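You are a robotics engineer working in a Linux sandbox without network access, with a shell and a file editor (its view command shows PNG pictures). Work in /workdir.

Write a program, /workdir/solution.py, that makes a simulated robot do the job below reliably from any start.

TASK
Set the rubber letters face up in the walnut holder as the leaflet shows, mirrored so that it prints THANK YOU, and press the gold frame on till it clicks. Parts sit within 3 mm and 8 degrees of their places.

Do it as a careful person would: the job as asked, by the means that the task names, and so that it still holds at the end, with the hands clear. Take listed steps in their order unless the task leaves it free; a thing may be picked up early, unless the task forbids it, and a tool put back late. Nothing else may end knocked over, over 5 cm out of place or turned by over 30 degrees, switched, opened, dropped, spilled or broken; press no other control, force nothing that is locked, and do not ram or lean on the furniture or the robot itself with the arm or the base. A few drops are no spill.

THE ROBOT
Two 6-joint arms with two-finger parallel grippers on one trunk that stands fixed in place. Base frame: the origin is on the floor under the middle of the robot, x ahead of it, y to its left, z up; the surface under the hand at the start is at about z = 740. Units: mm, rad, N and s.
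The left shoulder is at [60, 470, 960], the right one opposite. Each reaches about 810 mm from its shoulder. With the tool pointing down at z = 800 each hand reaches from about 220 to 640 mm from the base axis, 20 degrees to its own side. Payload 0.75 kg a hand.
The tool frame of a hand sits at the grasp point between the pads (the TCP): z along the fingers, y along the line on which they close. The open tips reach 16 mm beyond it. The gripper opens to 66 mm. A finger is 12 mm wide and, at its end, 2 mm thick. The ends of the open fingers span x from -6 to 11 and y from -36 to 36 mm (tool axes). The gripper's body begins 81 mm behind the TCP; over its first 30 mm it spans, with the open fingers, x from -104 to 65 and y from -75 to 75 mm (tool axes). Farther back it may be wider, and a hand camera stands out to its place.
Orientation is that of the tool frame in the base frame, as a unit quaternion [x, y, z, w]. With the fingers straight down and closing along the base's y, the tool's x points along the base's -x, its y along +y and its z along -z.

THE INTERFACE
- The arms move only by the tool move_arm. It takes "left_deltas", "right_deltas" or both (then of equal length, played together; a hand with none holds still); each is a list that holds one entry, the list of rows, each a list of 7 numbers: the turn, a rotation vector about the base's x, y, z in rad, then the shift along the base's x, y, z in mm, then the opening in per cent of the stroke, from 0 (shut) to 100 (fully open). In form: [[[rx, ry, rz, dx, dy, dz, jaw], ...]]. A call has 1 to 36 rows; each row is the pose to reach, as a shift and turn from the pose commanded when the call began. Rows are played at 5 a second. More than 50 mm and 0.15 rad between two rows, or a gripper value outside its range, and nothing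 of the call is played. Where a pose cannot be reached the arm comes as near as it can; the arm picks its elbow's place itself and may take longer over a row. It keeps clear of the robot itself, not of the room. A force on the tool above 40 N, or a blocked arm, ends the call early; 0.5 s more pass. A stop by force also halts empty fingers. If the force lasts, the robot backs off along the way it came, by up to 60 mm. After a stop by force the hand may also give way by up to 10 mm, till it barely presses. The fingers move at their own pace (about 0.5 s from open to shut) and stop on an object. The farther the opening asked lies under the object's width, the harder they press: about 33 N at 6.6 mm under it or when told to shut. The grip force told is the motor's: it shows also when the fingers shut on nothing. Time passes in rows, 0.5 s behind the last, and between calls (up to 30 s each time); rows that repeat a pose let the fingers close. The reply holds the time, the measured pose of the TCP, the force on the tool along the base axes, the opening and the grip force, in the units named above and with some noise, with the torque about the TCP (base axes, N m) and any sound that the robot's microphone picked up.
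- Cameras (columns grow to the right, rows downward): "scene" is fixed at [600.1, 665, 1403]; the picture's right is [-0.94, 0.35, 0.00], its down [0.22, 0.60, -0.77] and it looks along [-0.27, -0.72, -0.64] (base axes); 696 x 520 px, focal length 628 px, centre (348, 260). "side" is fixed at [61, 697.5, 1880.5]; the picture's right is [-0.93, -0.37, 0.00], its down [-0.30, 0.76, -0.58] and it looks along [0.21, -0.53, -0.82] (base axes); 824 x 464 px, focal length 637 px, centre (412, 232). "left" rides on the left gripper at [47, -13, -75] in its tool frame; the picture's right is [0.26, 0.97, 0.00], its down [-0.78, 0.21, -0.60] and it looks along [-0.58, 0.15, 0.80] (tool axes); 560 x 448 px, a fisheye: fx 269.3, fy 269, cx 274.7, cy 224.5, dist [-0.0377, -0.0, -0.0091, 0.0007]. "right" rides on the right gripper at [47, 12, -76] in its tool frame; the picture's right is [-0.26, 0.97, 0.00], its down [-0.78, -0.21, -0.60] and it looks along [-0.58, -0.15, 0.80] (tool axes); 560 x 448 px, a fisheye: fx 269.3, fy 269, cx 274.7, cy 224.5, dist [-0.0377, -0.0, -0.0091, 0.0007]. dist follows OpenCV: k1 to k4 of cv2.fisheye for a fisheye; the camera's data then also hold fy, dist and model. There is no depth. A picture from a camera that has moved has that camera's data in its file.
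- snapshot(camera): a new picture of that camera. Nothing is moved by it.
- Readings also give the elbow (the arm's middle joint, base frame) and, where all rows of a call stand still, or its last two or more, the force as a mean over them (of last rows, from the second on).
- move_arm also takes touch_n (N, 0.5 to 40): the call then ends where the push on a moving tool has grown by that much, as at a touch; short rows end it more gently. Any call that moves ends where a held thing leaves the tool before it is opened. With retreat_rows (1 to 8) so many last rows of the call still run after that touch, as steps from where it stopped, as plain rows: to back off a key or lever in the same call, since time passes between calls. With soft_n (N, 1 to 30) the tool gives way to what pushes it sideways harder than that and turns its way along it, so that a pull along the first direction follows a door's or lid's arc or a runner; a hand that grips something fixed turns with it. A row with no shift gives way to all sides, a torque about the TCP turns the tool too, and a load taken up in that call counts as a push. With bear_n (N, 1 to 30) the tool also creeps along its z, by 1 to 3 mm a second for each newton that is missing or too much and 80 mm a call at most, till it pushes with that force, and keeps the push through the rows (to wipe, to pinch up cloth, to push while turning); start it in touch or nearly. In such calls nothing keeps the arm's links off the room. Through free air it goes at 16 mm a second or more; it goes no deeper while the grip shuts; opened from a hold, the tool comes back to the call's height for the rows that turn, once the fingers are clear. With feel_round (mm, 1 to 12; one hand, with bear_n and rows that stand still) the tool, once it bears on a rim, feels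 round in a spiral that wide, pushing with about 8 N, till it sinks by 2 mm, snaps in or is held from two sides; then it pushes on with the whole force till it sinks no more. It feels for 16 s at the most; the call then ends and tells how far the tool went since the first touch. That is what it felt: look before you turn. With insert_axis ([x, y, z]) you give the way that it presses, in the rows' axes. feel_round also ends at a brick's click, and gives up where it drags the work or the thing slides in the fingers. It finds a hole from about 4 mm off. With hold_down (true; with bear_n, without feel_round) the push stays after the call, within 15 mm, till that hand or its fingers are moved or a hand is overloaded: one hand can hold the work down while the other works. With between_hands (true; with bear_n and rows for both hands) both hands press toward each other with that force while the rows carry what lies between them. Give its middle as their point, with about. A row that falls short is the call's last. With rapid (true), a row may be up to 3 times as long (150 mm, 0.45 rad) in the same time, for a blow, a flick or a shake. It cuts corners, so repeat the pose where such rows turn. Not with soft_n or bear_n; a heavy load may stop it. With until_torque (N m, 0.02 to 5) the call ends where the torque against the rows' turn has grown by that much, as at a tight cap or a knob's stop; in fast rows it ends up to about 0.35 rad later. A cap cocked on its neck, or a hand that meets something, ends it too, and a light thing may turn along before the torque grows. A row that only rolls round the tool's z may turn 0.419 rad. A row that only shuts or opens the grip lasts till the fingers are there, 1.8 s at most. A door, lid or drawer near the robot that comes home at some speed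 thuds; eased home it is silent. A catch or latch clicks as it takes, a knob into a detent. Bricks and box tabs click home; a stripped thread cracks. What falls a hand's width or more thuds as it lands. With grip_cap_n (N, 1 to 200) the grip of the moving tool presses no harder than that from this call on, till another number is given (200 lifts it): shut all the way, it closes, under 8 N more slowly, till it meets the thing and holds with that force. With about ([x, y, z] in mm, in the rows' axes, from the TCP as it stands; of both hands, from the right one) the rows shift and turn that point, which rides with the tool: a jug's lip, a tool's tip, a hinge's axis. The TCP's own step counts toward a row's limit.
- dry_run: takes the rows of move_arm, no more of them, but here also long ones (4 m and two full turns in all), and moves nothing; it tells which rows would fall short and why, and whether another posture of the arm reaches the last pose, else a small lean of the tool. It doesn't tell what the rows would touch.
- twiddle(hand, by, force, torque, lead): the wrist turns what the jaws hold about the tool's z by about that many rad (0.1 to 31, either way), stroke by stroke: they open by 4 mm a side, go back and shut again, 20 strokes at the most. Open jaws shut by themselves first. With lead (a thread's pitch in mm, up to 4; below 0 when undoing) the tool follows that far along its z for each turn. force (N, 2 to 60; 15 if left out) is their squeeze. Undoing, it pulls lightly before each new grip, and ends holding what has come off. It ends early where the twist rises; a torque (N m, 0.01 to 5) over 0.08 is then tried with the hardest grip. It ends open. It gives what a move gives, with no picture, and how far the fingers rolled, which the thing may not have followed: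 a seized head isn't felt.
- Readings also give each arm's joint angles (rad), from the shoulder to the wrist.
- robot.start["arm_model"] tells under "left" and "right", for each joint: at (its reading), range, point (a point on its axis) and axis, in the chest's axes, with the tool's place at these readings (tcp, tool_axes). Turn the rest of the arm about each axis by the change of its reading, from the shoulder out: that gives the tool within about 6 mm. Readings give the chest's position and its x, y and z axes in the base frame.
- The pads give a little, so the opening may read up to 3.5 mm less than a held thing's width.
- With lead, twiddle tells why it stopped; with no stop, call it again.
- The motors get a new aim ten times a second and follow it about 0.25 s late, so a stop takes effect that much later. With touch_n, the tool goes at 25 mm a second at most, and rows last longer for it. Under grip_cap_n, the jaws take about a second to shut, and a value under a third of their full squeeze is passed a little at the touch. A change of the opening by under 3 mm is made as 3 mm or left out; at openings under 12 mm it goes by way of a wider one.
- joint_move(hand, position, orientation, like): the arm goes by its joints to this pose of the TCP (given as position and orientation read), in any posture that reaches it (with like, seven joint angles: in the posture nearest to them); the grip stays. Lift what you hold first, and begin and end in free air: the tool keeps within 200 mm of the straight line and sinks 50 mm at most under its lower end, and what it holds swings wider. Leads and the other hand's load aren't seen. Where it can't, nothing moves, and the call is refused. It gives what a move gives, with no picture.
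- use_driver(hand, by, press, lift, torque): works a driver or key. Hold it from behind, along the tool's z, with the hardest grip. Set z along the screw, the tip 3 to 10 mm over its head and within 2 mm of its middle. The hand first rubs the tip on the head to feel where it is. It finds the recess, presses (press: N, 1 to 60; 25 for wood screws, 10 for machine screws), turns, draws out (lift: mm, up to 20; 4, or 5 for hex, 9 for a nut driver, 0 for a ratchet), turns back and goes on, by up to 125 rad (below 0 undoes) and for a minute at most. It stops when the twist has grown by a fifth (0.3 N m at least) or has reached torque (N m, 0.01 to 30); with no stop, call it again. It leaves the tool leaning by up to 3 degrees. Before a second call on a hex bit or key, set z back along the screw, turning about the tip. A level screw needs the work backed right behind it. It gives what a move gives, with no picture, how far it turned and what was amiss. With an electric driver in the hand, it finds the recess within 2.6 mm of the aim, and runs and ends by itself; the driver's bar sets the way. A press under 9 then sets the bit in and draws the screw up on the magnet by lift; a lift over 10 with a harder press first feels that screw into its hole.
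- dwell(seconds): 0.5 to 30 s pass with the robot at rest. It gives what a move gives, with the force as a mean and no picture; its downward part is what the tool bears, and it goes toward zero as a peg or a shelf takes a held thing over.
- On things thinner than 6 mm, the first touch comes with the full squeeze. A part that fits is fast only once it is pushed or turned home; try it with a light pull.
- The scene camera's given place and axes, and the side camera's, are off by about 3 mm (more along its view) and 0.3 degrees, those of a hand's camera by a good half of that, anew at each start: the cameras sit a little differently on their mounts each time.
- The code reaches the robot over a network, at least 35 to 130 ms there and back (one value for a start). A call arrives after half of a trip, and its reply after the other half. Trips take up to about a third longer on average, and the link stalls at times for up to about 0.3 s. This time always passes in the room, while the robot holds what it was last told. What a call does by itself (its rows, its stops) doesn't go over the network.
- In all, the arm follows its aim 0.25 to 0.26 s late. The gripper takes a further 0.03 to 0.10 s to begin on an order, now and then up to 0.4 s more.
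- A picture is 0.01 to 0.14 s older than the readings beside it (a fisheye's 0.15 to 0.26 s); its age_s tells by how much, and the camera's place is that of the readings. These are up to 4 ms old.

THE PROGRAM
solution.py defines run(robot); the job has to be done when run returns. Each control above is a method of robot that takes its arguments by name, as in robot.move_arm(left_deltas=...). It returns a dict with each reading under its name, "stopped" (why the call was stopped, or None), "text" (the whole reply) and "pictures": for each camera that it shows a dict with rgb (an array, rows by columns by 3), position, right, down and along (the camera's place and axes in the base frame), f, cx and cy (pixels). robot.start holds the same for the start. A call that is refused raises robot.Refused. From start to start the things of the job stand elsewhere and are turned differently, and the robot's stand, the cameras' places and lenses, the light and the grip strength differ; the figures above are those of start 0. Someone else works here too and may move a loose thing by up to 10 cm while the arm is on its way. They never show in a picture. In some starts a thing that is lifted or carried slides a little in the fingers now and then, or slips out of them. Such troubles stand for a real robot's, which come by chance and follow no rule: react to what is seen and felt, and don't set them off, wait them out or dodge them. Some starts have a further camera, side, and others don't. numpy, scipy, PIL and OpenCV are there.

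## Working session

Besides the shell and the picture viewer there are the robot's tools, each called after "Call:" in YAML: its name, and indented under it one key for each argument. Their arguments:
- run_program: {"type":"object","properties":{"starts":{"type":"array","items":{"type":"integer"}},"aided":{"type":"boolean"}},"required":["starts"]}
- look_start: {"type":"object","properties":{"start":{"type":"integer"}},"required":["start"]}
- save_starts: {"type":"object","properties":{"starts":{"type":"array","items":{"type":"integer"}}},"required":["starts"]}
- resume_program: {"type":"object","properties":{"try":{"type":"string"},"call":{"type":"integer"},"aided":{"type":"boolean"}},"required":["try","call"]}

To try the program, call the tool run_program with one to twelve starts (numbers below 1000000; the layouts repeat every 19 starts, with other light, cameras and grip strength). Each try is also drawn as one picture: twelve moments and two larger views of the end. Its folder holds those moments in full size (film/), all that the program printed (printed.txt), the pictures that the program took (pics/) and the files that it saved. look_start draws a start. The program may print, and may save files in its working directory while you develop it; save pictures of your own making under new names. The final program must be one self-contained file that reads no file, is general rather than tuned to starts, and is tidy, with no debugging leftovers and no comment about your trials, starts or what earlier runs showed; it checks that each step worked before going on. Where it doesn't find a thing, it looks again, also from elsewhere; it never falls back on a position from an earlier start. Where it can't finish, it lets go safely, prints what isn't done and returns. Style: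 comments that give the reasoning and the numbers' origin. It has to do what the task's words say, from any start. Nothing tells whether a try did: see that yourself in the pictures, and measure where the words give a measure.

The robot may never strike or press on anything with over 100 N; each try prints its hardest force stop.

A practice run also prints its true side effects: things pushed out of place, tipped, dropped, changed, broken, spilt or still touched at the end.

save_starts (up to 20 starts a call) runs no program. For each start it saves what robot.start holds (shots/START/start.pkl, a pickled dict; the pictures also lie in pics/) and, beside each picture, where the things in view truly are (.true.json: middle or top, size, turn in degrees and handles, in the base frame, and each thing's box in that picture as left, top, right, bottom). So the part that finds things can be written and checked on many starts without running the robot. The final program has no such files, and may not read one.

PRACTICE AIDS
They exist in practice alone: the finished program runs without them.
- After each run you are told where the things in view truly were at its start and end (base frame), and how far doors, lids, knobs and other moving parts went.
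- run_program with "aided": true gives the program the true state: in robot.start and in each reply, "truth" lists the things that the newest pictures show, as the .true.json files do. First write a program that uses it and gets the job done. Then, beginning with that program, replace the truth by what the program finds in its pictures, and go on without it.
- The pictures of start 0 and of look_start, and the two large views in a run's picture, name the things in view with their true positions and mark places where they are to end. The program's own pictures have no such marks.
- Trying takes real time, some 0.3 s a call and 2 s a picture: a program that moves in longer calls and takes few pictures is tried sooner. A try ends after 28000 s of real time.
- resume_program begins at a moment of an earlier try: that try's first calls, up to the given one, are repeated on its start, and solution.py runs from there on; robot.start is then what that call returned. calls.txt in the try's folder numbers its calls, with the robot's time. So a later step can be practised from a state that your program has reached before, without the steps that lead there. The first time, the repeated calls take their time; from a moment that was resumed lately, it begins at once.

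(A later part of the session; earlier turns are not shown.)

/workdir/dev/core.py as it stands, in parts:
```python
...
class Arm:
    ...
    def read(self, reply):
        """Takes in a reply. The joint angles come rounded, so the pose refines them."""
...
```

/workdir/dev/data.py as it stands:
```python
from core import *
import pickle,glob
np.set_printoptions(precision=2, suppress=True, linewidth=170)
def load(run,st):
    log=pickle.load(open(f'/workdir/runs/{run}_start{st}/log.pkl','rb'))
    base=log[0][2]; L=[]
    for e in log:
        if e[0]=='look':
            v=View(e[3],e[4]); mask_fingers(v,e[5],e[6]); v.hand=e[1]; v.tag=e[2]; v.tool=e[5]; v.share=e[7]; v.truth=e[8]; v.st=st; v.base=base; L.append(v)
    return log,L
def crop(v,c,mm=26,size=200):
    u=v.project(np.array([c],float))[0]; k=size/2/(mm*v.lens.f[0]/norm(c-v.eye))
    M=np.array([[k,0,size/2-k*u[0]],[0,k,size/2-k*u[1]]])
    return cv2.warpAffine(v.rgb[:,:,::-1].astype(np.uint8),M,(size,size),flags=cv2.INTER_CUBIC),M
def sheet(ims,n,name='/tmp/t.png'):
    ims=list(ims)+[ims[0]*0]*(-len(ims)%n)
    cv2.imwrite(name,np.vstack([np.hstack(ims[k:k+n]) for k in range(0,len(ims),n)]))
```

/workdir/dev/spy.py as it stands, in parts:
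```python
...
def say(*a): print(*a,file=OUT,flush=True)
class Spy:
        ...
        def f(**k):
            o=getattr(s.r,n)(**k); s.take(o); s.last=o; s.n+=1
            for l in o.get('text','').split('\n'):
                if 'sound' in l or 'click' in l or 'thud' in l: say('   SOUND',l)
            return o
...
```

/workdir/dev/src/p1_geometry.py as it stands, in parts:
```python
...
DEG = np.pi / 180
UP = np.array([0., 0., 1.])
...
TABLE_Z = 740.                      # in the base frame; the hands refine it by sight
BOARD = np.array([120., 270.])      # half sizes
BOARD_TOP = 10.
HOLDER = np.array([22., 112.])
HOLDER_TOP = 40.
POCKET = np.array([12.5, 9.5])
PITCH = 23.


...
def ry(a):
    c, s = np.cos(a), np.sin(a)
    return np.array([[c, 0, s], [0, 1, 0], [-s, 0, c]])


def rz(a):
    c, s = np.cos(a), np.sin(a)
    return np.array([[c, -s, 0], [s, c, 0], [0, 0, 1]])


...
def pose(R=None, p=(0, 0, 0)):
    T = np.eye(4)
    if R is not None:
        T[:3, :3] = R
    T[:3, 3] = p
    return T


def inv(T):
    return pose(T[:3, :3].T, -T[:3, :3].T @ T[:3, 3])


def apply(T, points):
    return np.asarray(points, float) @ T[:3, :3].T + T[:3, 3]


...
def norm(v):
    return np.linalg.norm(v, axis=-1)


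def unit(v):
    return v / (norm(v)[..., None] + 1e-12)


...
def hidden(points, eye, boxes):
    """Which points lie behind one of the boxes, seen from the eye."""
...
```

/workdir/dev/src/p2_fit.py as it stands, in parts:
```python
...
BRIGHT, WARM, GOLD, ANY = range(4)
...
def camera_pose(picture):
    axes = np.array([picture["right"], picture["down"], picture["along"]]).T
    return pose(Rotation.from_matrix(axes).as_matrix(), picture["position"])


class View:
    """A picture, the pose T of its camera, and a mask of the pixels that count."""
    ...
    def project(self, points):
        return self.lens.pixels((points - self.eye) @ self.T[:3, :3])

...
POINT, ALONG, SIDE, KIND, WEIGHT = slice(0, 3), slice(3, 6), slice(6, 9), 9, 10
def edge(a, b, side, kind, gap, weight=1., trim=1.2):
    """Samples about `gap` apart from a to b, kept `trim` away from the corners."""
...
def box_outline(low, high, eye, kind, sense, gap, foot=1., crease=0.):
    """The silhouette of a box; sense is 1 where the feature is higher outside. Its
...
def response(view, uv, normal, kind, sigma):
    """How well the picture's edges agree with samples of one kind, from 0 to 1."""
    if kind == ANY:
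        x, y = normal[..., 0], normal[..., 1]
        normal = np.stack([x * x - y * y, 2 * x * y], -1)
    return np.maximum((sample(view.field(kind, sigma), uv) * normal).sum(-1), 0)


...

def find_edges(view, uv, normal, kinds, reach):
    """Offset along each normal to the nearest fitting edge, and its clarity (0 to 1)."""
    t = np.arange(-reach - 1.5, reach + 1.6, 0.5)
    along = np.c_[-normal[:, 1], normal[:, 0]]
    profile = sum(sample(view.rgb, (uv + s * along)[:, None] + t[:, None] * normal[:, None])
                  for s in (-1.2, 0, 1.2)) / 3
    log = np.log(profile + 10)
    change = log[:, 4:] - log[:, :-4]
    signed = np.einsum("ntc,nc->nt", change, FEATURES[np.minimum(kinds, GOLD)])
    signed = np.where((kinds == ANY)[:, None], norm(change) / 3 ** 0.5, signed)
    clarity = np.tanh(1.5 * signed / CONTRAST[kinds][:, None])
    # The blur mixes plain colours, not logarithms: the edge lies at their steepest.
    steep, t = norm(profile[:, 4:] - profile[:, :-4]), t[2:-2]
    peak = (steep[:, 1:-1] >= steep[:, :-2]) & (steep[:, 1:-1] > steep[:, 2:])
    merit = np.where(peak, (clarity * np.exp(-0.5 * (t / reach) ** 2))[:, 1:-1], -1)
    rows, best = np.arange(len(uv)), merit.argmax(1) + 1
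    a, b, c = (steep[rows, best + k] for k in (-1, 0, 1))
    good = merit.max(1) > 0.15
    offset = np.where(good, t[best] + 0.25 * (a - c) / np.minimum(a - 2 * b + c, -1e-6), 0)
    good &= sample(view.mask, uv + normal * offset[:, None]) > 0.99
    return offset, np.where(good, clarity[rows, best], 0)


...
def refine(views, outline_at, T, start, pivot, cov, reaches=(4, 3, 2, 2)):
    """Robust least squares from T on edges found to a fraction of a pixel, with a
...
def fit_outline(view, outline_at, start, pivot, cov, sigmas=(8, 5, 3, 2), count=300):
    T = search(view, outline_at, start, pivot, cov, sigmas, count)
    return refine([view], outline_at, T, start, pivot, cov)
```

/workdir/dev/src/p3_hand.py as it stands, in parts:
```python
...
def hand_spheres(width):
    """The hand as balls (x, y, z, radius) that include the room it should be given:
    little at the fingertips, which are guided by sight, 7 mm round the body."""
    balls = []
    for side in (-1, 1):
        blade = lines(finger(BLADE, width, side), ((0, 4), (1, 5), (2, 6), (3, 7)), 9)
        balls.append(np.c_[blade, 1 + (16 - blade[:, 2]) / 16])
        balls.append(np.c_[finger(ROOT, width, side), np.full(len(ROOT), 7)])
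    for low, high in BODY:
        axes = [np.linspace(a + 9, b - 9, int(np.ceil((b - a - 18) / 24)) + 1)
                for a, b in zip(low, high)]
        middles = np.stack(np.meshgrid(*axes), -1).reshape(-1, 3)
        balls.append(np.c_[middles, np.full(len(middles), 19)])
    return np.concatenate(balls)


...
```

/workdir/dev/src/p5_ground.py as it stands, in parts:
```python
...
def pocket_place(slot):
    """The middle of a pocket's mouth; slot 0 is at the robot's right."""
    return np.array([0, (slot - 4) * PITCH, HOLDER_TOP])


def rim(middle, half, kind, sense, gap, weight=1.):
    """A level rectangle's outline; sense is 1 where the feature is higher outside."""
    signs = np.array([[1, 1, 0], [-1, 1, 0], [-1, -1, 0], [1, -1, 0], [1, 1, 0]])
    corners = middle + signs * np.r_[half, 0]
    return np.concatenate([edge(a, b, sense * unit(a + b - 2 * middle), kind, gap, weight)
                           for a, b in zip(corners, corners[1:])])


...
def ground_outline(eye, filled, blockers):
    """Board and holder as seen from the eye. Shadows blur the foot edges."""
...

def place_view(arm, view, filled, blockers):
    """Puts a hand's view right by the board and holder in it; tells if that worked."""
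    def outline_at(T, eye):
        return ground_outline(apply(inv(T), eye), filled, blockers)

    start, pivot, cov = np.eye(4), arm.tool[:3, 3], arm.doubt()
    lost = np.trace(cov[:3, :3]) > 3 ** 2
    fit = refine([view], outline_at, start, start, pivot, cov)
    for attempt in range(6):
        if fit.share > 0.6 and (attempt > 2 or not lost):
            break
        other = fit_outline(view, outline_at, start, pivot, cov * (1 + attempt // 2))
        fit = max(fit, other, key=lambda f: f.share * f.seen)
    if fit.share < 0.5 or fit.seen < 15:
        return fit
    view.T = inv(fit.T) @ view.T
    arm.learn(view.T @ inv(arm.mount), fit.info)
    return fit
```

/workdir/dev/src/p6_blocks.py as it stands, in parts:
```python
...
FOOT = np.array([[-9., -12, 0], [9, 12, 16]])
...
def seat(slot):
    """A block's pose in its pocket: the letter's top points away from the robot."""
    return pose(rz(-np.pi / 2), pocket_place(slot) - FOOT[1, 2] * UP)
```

View /tmp/t.png

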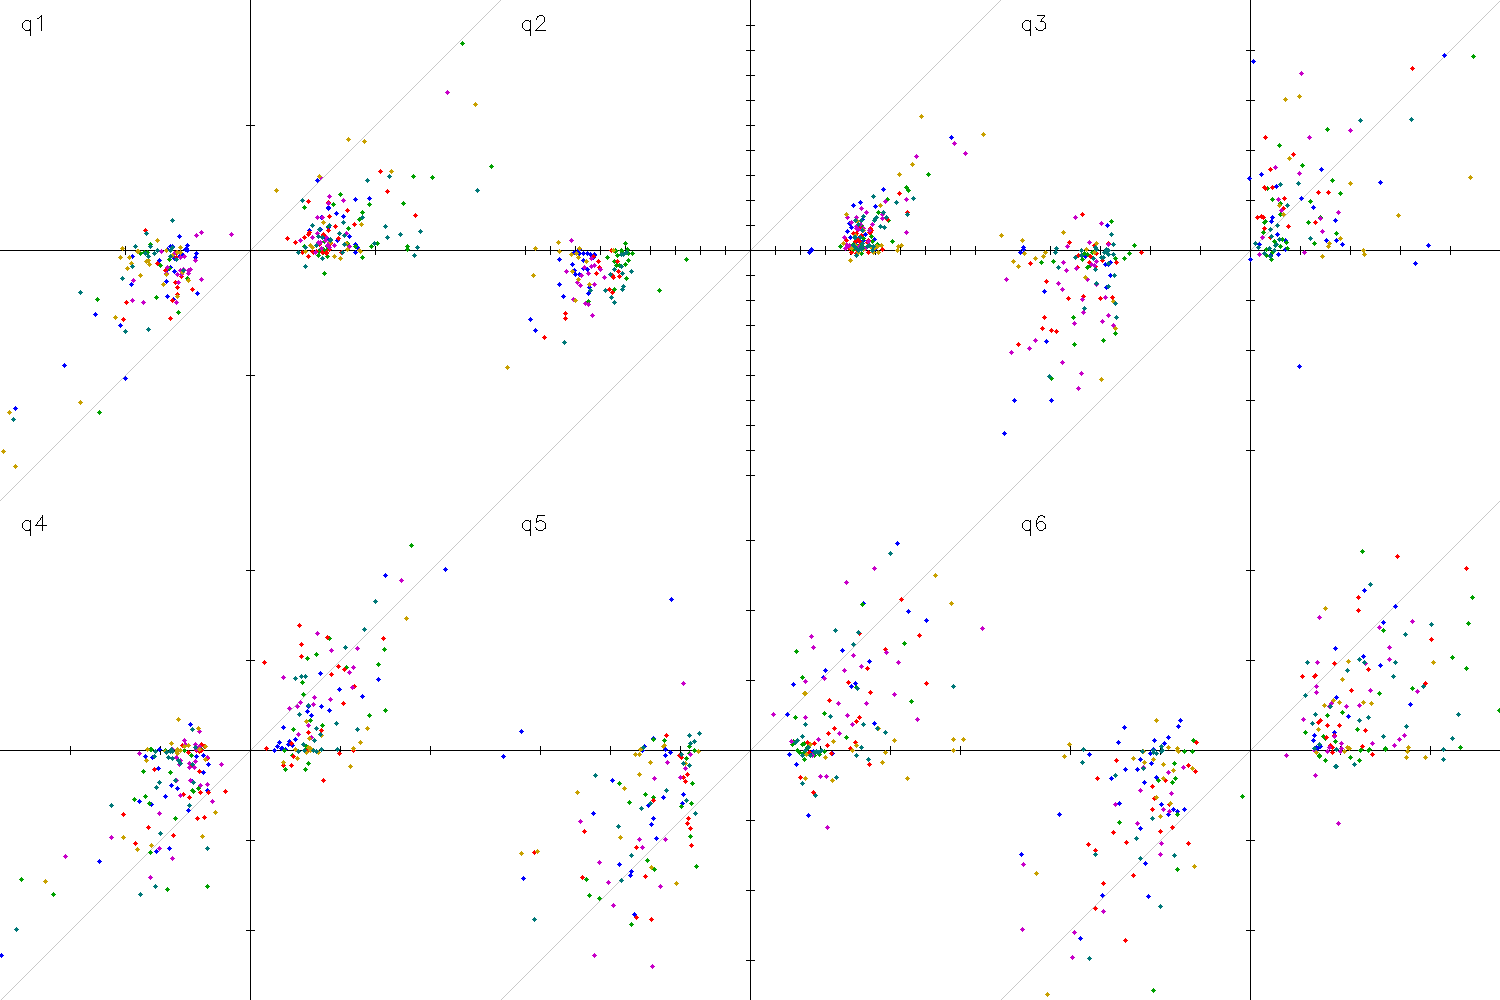

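```bash
cd /workdir/dev; cat > k4.py <<'E'
from data import *
np.set_printoptions(precision=2)
im=np.full((6*160,1500,3),255,np.uint8);A=[]
for i,st in enumerate((12,6,4)):
    log=pickle.load(open(f'/workdir/runs/007_start{st}/log.pkl','rb'))
    for k,hh in enumerate(('left','right')):
      n=0
      for e in log:
        if e[0]=='play' and e[1]==hh:
            _,h,q0,goals,aim,q,way,o=e; n+=1
            if abs(o[h+'_force'][2])>6: continue
            r=(q-goals[-1])*1e3; A.append(np.r_[r,len(goals)])
            for j in range(6):
                x=int((2*i+k)*250+n*2.2);y=j*160+80
                im[y,:]=0; im[y+50,::4]=0; im[y-50,::4]=0
                mv=abs(q[j]-q0[j])>8e-4
                cv2.circle(im,(x,int(y-np.clip(r[j],-15,15)*5)),2,((0,0,255) if way[j]>0 else (255,0,0)) if mv else (170,170,170),-1 if len(goals)>1 else 1)
cv2.imwrite('/tmp/t.png',im);A=np.array(A)
for m in (A[:,6]==1,A[:,6]>1): print(A[m,:6].std(0)); print(np.corrcoef(A[m,:6].T))
E
python3 k4.py
```

```text
[1.37 3.61 6.07 2.17 4.17 3.28]
[[ 1.    0.09 -0.02 -0.51  0.07  0.56]
 [ 0.09  1.   -0.72 -0.09  0.63  0.05]
 [-0.02 -0.72  1.    0.03 -0.83  0.03]
 [-0.51 -0.09  0.03  1.   -0.02 -0.52]
 [ 0.07  0.63 -0.83 -0.02  1.   -0.06]
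 [ 0.56  0.05  0.03 -0.52 -0.06  1.  ]]
[1.68 3.84 6.5  2.49 4.98 3.77]
[[ 1.    0.01 -0.05 -0.36  0.05  0.54]
 [ 0.01  1.   -0.56  0.08  0.38 -0.07]
 [-0.05 -0.56  1.   -0.08 -0.86  0.01]
 [-0.36  0.08 -0.08  1.    0.06 -0.53]
 [ 0.05  0.38 -0.86  0.06  1.   -0.02]
 [ 0.54 -0.07  0.01 -0.53 -0.02  1.  ]]
```

View /tmp/t.png

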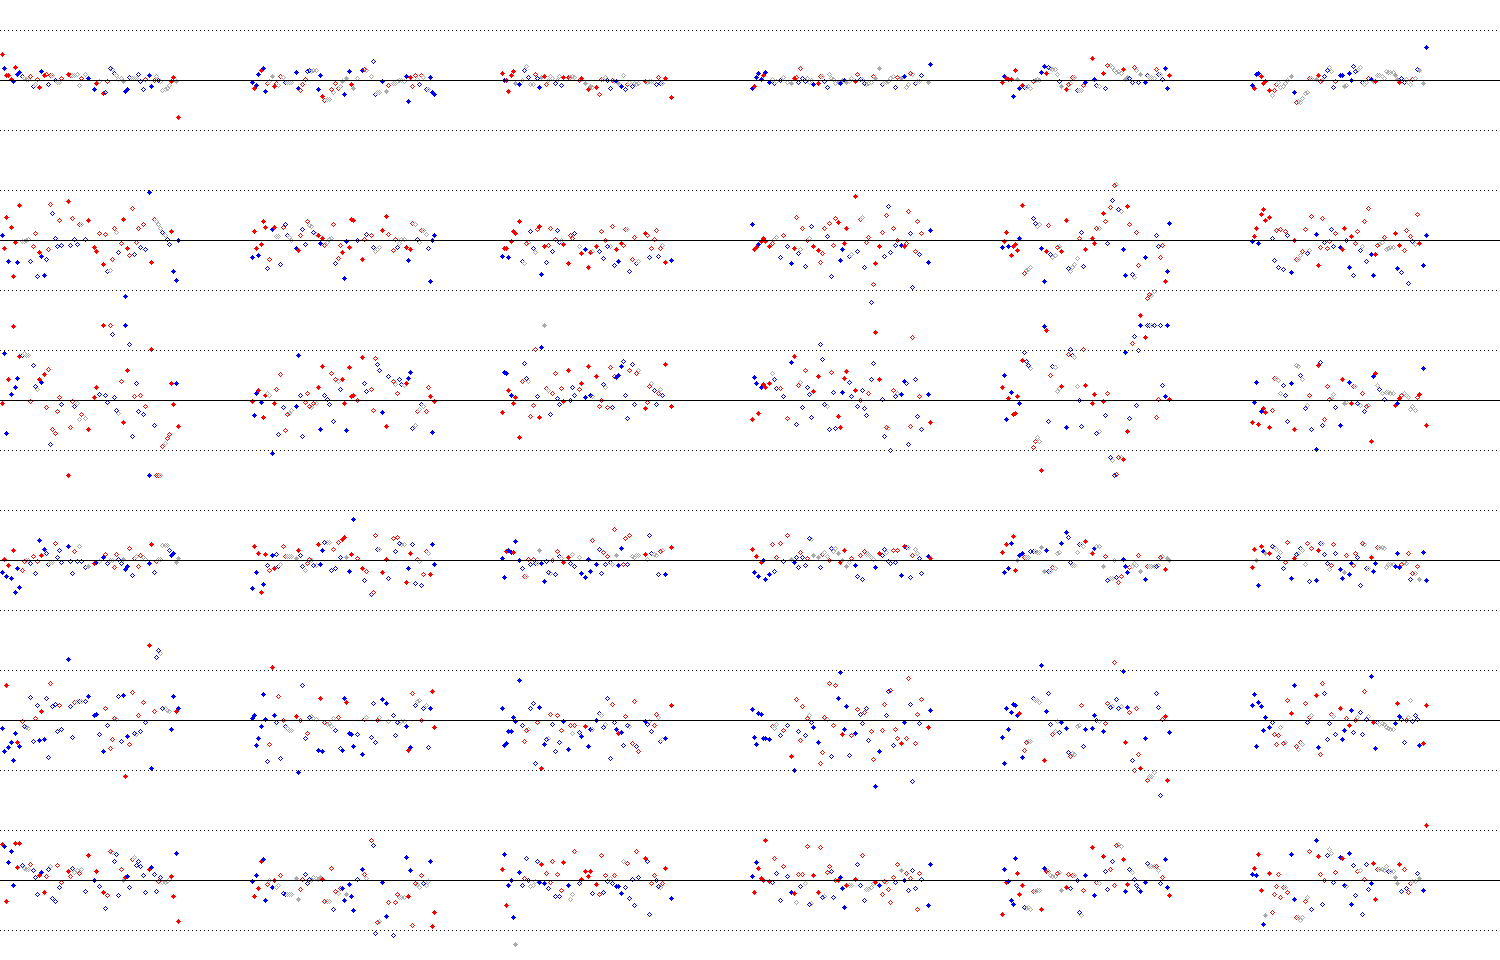

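```bash
cd /workdir/dev
python3 - <<'E'
s=open('/workdir/dev/src/p1_geometry.py').read()
s=s.replace("PITCH = 23.\n","POCKET_DEPTH = 12.\nPITCH = 23.\nFRAME = np.array([25., 115.])\nFRAME_HEIGHT = 14.\nWINDOW = np.array([9.7, 102.])\nSHEET = np.array([211., 292.])      # the leaflet's half width and its length\nSHEET_LEAN = 30 * DEG\n")
open('/workdir/dev/src/p1_geometry.py','w').write(s)
s=open('/workdir/dev/src/p6_blocks.py').read()
s=s.replace("pocket_place(slot) - FOOT[1, 2] * UP","pocket_place(slot) - POCKET_DEPTH * UP")
open('/workdir/dev/src/p6_blocks.py','w').write(s)
s=open('/workdir/dev/src/p2_fit.py').read()
s=s.replace('''def find_edges(''','''def agreement(view, outline, R, places, sigma):
    """For each place, the weight of the outline, turned by R, that meets an edge there."""
    points = (outline[:, POINT] @ R.T) + places[:, None]
    uv = view.project(points)
    along = view.project(points + outline[:, ALONG] @ R.T) - uv
    side = view.project(points + outline[:, SIDE] @ R.T) - uv
    normal = unit(along[..., ::-1] * [1, -1])
    normal *= np.sign((normal * side).sum(-1))[..., None]
    weight = outline[:, WEIGHT] * np.minimum(norm(along), 1)
    kinds = outline[:, KIND]
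    return sum((response(view, uv[:, kinds == kind], normal[:, kinds == kind], int(kind), sigma)
                * weight[:, kinds == kind]).sum(1) for kind in np.unique(kinds))


def grid(*axes):
    return np.stack(np.meshgrid(*axes, indexing="ij"), -1).reshape(-1, len(axes))


def sweep(views, outline, places, yaws, sigma, count=4):
    """The level poses, of all these, at which an outline fits best: at most one for
    each yaw, the best first."""
    best = []
    for yaw in yaws:
        score = sum(agreement(view, outline, rz(yaw), places, sigma) for view in views)
        best.append((score.max(), pose(rz(yaw), places[score.argmax()])))
    return [T for _, T in sorted(best, key=lambda pair: -pair[0])[:count]]


def find_edges(''')
open('/workdir/dev/src/p2_fit.py','w').write(s)
s=open('/workdir/dev/src/p3_hand.py').read()
s=s.replace("middles = np.stack(np.meshgrid(*axes), -1).reshape(-1, 3)","middles = grid(*axes)")
open('/workdir/dev/src/p3_hand.py','w').write(s)
s=open('/workdir/dev/src/p5_ground.py').read()
s=s[:s.index("def place_view")]+'''def find_board(picture):
    """The board's pose in the base frame, from a fixed camera, and that camera's view
    in the board's frame; None if the board does not show."""
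    view = View(picture, camera_pose(picture))
    tops = np.r_[rim(HOLDER_TOP * UP, HOLDER, BRIGHT, 1, 14, 2.),
                 rim(BOARD_TOP * UP, BOARD, WARM, -1, 24)]
    places = grid(np.arange(280, 580, 7.), np.arange(-240, 240, 7.), [TABLE_Z])
    fits = []
    for T in sweep([view], tops, places, np.arange(-24, 25, 3) * DEG, 3):
        fits.append(fit_outline(view, lambda T, eye: ground_outline(apply(inv(T), eye), 0, []),
                                T, T[:3, 3], np.diag([6, 6, 3, 0.006, 0.006, 0.03]) ** 2))
    fit = max(fits, key=lambda f: f.share * f.seen)
    if fit.share < 0.4:
        return None, None
    view.T = inv(fit.T) @ view.T
    yaw = np.arctan2(fit.T[1, 0], fit.T[0, 0])
    return pose(rz(yaw), [*fit.T[:2, 3], TABLE_Z]), view


'''+s[s.index("def place_view"):]+'''

# ---------------------------------------------------------------- leaflet and frame

SHEET_POSE = pose(ry(SHEET_LEAN), [0, 0, 6])    # its lower edge stands 6 mm above the table


def leaflet_outline():
    corners = apply(SHEET_POSE, [[0, -SHEET[0], 0], [0, SHEET[0], 0], [0, *SHEET],
                                 [0, -SHEET[0], SHEET[1]], [0, -SHEET[0], 0]])
    middle = corners[:4].mean(0)
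    return np.concatenate([edge(a, b, unit(2 * middle - a - b), BRIGHT, 12)
                           for a, b in zip(corners, corners[1:])])


def find_leaflet(views):
    """The pose of the leaflet's lower edge, behind the board; None if it does not show."""
    outline = leaflet_outline()
    places = grid(np.arange(BOARD[0], 320, 7.), np.arange(-260, 260, 10.), [0.])
    cov = np.diag([8, 12, 2, 0.006, 0.006, 0.04]) ** 2
    fits = [refine(views, lambda T, eye: outline, T, T, T[:3, 3], cov, (8, 6, 4, 3, 2))
            for T in sweep(views, outline, places, np.arange(-21, 22, 3) * DEG, 4)]
    fit = max(fits, key=lambda f: f.share * f.seen)
    return fit


def frame_outline(T, eye, blockers=()):
    """The frame's own origin lies under its middle, level with the skirt's lower edge."""
    outline = np.r_[
        box_outline([*-FRAME, 0], [*FRAME, FRAME_HEIGHT], apply(inv(T), eye), ANY, 1, 4, 0.4, 0.7),
        rim(FRAME_HEIGHT * UP, WINDOW, ANY, 1, 4)]
    return outline[~hidden(apply(T, outline[:, POINT]), eye, blockers)]


def find_frame(views):
    """The frame's pose where it lies flat on the board."""
    tops = np.r_[rim(FRAME_HEIGHT * UP, FRAME, GOLD, -1, 14),
                 rim(FRAME_HEIGHT * UP, WINDOW, GOLD, 1, 14)]
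    places = grid(np.arange(-150, 180, 5.), np.arange(-200, 201, 8.), [BOARD_TOP])
    cov = np.diag([4, 6, 1, 0.006, 0.006, 0.04]) ** 2
    fits = [refine(views, frame_outline, T, T, T[:3, 3], cov, (6, 4, 3, 2))
            for T in sweep(views, tops, places, np.arange(-30, 31, 3) * DEG, 3)]
    return max(fits, key=lambda f: f.share * f.seen)
'''
open('/workdir/dev/src/p5_ground.py','w').write(s)
E
python3 build.py; cat > s0.py <<'E'
from data import *
import json,time
out={}
for st in range(19):
    S=pickle.load(open(f'../shots/{st}/start.pkl','rb')); tr={t['name']:t for c in S['pictures'] for t in json.load(open(f'../shots/{st}/pics/000_{c}.true.json'))['things']}
    t=time.time(); B,v=find_board(S['pictures']['scene']); t1=time.time()
    H=np.array(tr['walnut stamp holder']['centre'])*[1,1,0]+[0,0,740]
    lf=find_leaflet([v]); t2=time.time(); fr=find_frame([v]); t3=time.time()
    yaw=lambda T: np.arctan2(T[1,0],T[0,0])/DEG
    L=tr['leaflet'];F=tr['gold retaining frame']
    print(st,(B[:3,3]-H)[:2].round(1),round(yaw(B),1),'| leaf %.2f %d'%(lf.share,lf.seen),(apply(lf.T,[96.3,0,0])+H-L['centre'])[:2].round(),round(yaw(lf.T)-90-L['yaw']),(L['centre']-H)[:2],'| frame %.2f'%fr.share,(fr.T[:3,3]+H-F['centre'])[:2].round(),round(yaw(fr.T)-90-F['yaw']),np.diff([t,t1,t2,t3]).round(1))
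    out[st]=(v.T,lf.T,fr.T,tr,H)
pickle.dump(out,open('scene0.pkl','wb'))
E
python3 s0.py
```

```text
Traceback (most recent call last):
  File "/workdir/dev/s0.py", line 10, in <module>
    L=tr['leaflet'];F=tr['gold retaining frame']
      ~~^^^^^^^^^^^
KeyError: 'leaflet'
```

```bash
cd /workdir; ls -la dev dev/src runs
```

```text
dev:
total 14588
drwxr-xr-x 4 agent agent     4096 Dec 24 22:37 .
drwxr-xr-x 7 agent agent     4096 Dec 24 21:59 ..
drwxr-xr-x 2 agent agent     4096 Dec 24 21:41 __pycache__
-rw-r--r-- 1 agent agent     3477 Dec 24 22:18 b0.py
-rw-r--r-- 1 agent agent     1763 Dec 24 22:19 b1.py
-rw-r--r-- 1 agent agent     1441 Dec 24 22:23 b2.py
-rw-r--r-- 1 agent agent     4021 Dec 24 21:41 base0.py
-rw-r--r-- 1 agent agent    12272 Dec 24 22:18 blocks0.pkl
-rw-r--r-- 1 agent agent      361 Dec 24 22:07 build.py
-rw-r--r-- 1 agent agent    43026 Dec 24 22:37 core.py
-rw-r--r-- 1 agent agent      867 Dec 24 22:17 data.py
-rw-r--r-- 1 agent agent      712 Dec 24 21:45 f0.py
-rw-r--r-- 1 agent agent     1534 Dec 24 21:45 f1.py
-rw-r--r-- 1 agent agent      913 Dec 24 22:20 f2.py
-rw-r--r-- 1 agent agent      338 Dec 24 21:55 g0.py
-rw-r--r-- 1 agent agent     2309 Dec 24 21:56 g1.py
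-rw-r--r-- 1 agent agent     2521 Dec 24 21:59 g2.py
-rw-r--r-- 1 agent agent  1440673 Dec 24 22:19 glyphs0.pkl
-rw-r--r-- 1 agent agent     1552 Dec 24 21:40 k0.py
-rw-r--r-- 1 agent agent     1871 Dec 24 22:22 k1.py
-rw-r--r-- 1 agent agent     1090 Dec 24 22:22 k2.py
-rw-r--r-- 1 agent agent     1289 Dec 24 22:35 k3.py
-rw-r--r-- 1 agent agent      936 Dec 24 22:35 k4.py
-rw-r--r-- 1 agent agent     2181 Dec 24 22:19 l0.py
-rw-r--r-- 1 agent agent 13301100 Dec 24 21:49 loc0.pkl
-rw-r--r-- 1 agent agent      944 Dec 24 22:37 s0.py
-rw-r--r-- 1 agent agent     1255 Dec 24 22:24 spy.py
drwxr-xr-x 2 agent agent     4096 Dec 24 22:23 src
-rw-r--r-- 1 agent agent      801 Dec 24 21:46 v0.py
-rw-r--r-- 1 agent agent     1277 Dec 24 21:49 v1.py
-rw-r--r-- 1 agent agent     2481 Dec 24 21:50 v2.py
-rw-r--r-- 1 agent agent     1520 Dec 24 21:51 v3.py
-rw-r--r-- 1 agent agent     7343 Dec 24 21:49 vis0.py
-rw-r--r-- 1 agent agent     2562 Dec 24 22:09 x1.py
-rw-r--r-- 1 agent agent     4907 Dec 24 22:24 x2.py

dev/src:
total 64
drwxr-xr-x 2 agent agent  4096 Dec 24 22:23 .
drwxr-xr-x 4 agent agent  4096 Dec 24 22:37 ..
-rw-r--r-- 1 agent agent  3664 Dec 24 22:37 p1_geometry.py
-rw-r--r-- 1 agent agent 14030 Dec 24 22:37 p2_fit.py
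-rw-r--r-- 1 agent agent  5790 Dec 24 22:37 p3_hand.py
-rw-r--r-- 1 agent agent  9558 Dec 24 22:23 p4_arm.py
-rw-r--r-- 1 agent agent  5262 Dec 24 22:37 p5_ground.py
-rw-r--r-- 1 agent agent  4714 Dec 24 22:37 p6_blocks.py

runs:
total 72
drwxr-xr-x 18 agent agent 4096 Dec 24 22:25 .
drwxr-xr-x  7 agent agent 4096 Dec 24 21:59 ..
drwxr-xr-x  3 agent agent 4096 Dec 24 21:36 002_start12
drwxr-xr-x  4 agent agent 4096 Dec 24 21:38 003_start12
drwxr-xr-x  4 agent agent 4096 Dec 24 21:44 004_start12
drwxr-xr-x  4 agent agent 4096 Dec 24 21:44 004_start17
drwxr-xr-x  4 agent agent 4096 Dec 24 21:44 004_start2
drwxr-xr-x  4 agent agent 4096 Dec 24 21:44 004_start7
drwxr-xr-x  4 agent agent 4096 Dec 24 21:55 005_start12
drwxr-xr-x  4 agent agent 4096 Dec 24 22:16 006_start12
drwxr-xr-x  4 agent agent 4096 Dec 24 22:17 006_start15
drwxr-xr-x  4 agent agent 4096 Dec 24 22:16 006_start2
drwxr-xr-x  4 agent agent 4096 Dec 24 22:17 006_start4
drwxr-xr-x  4 agent agent 4096 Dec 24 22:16 006_start6
drwxr-xr-x  4 agent agent 4096 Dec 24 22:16 006_start9
drwxr-xr-x  4 agent agent 4096 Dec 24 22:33 007_start12
drwxr-xr-x  4 agent agent 4096 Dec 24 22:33 007_start4
drwxr-xr-x  4 agent agent 4096 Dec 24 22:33 007_start6
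```

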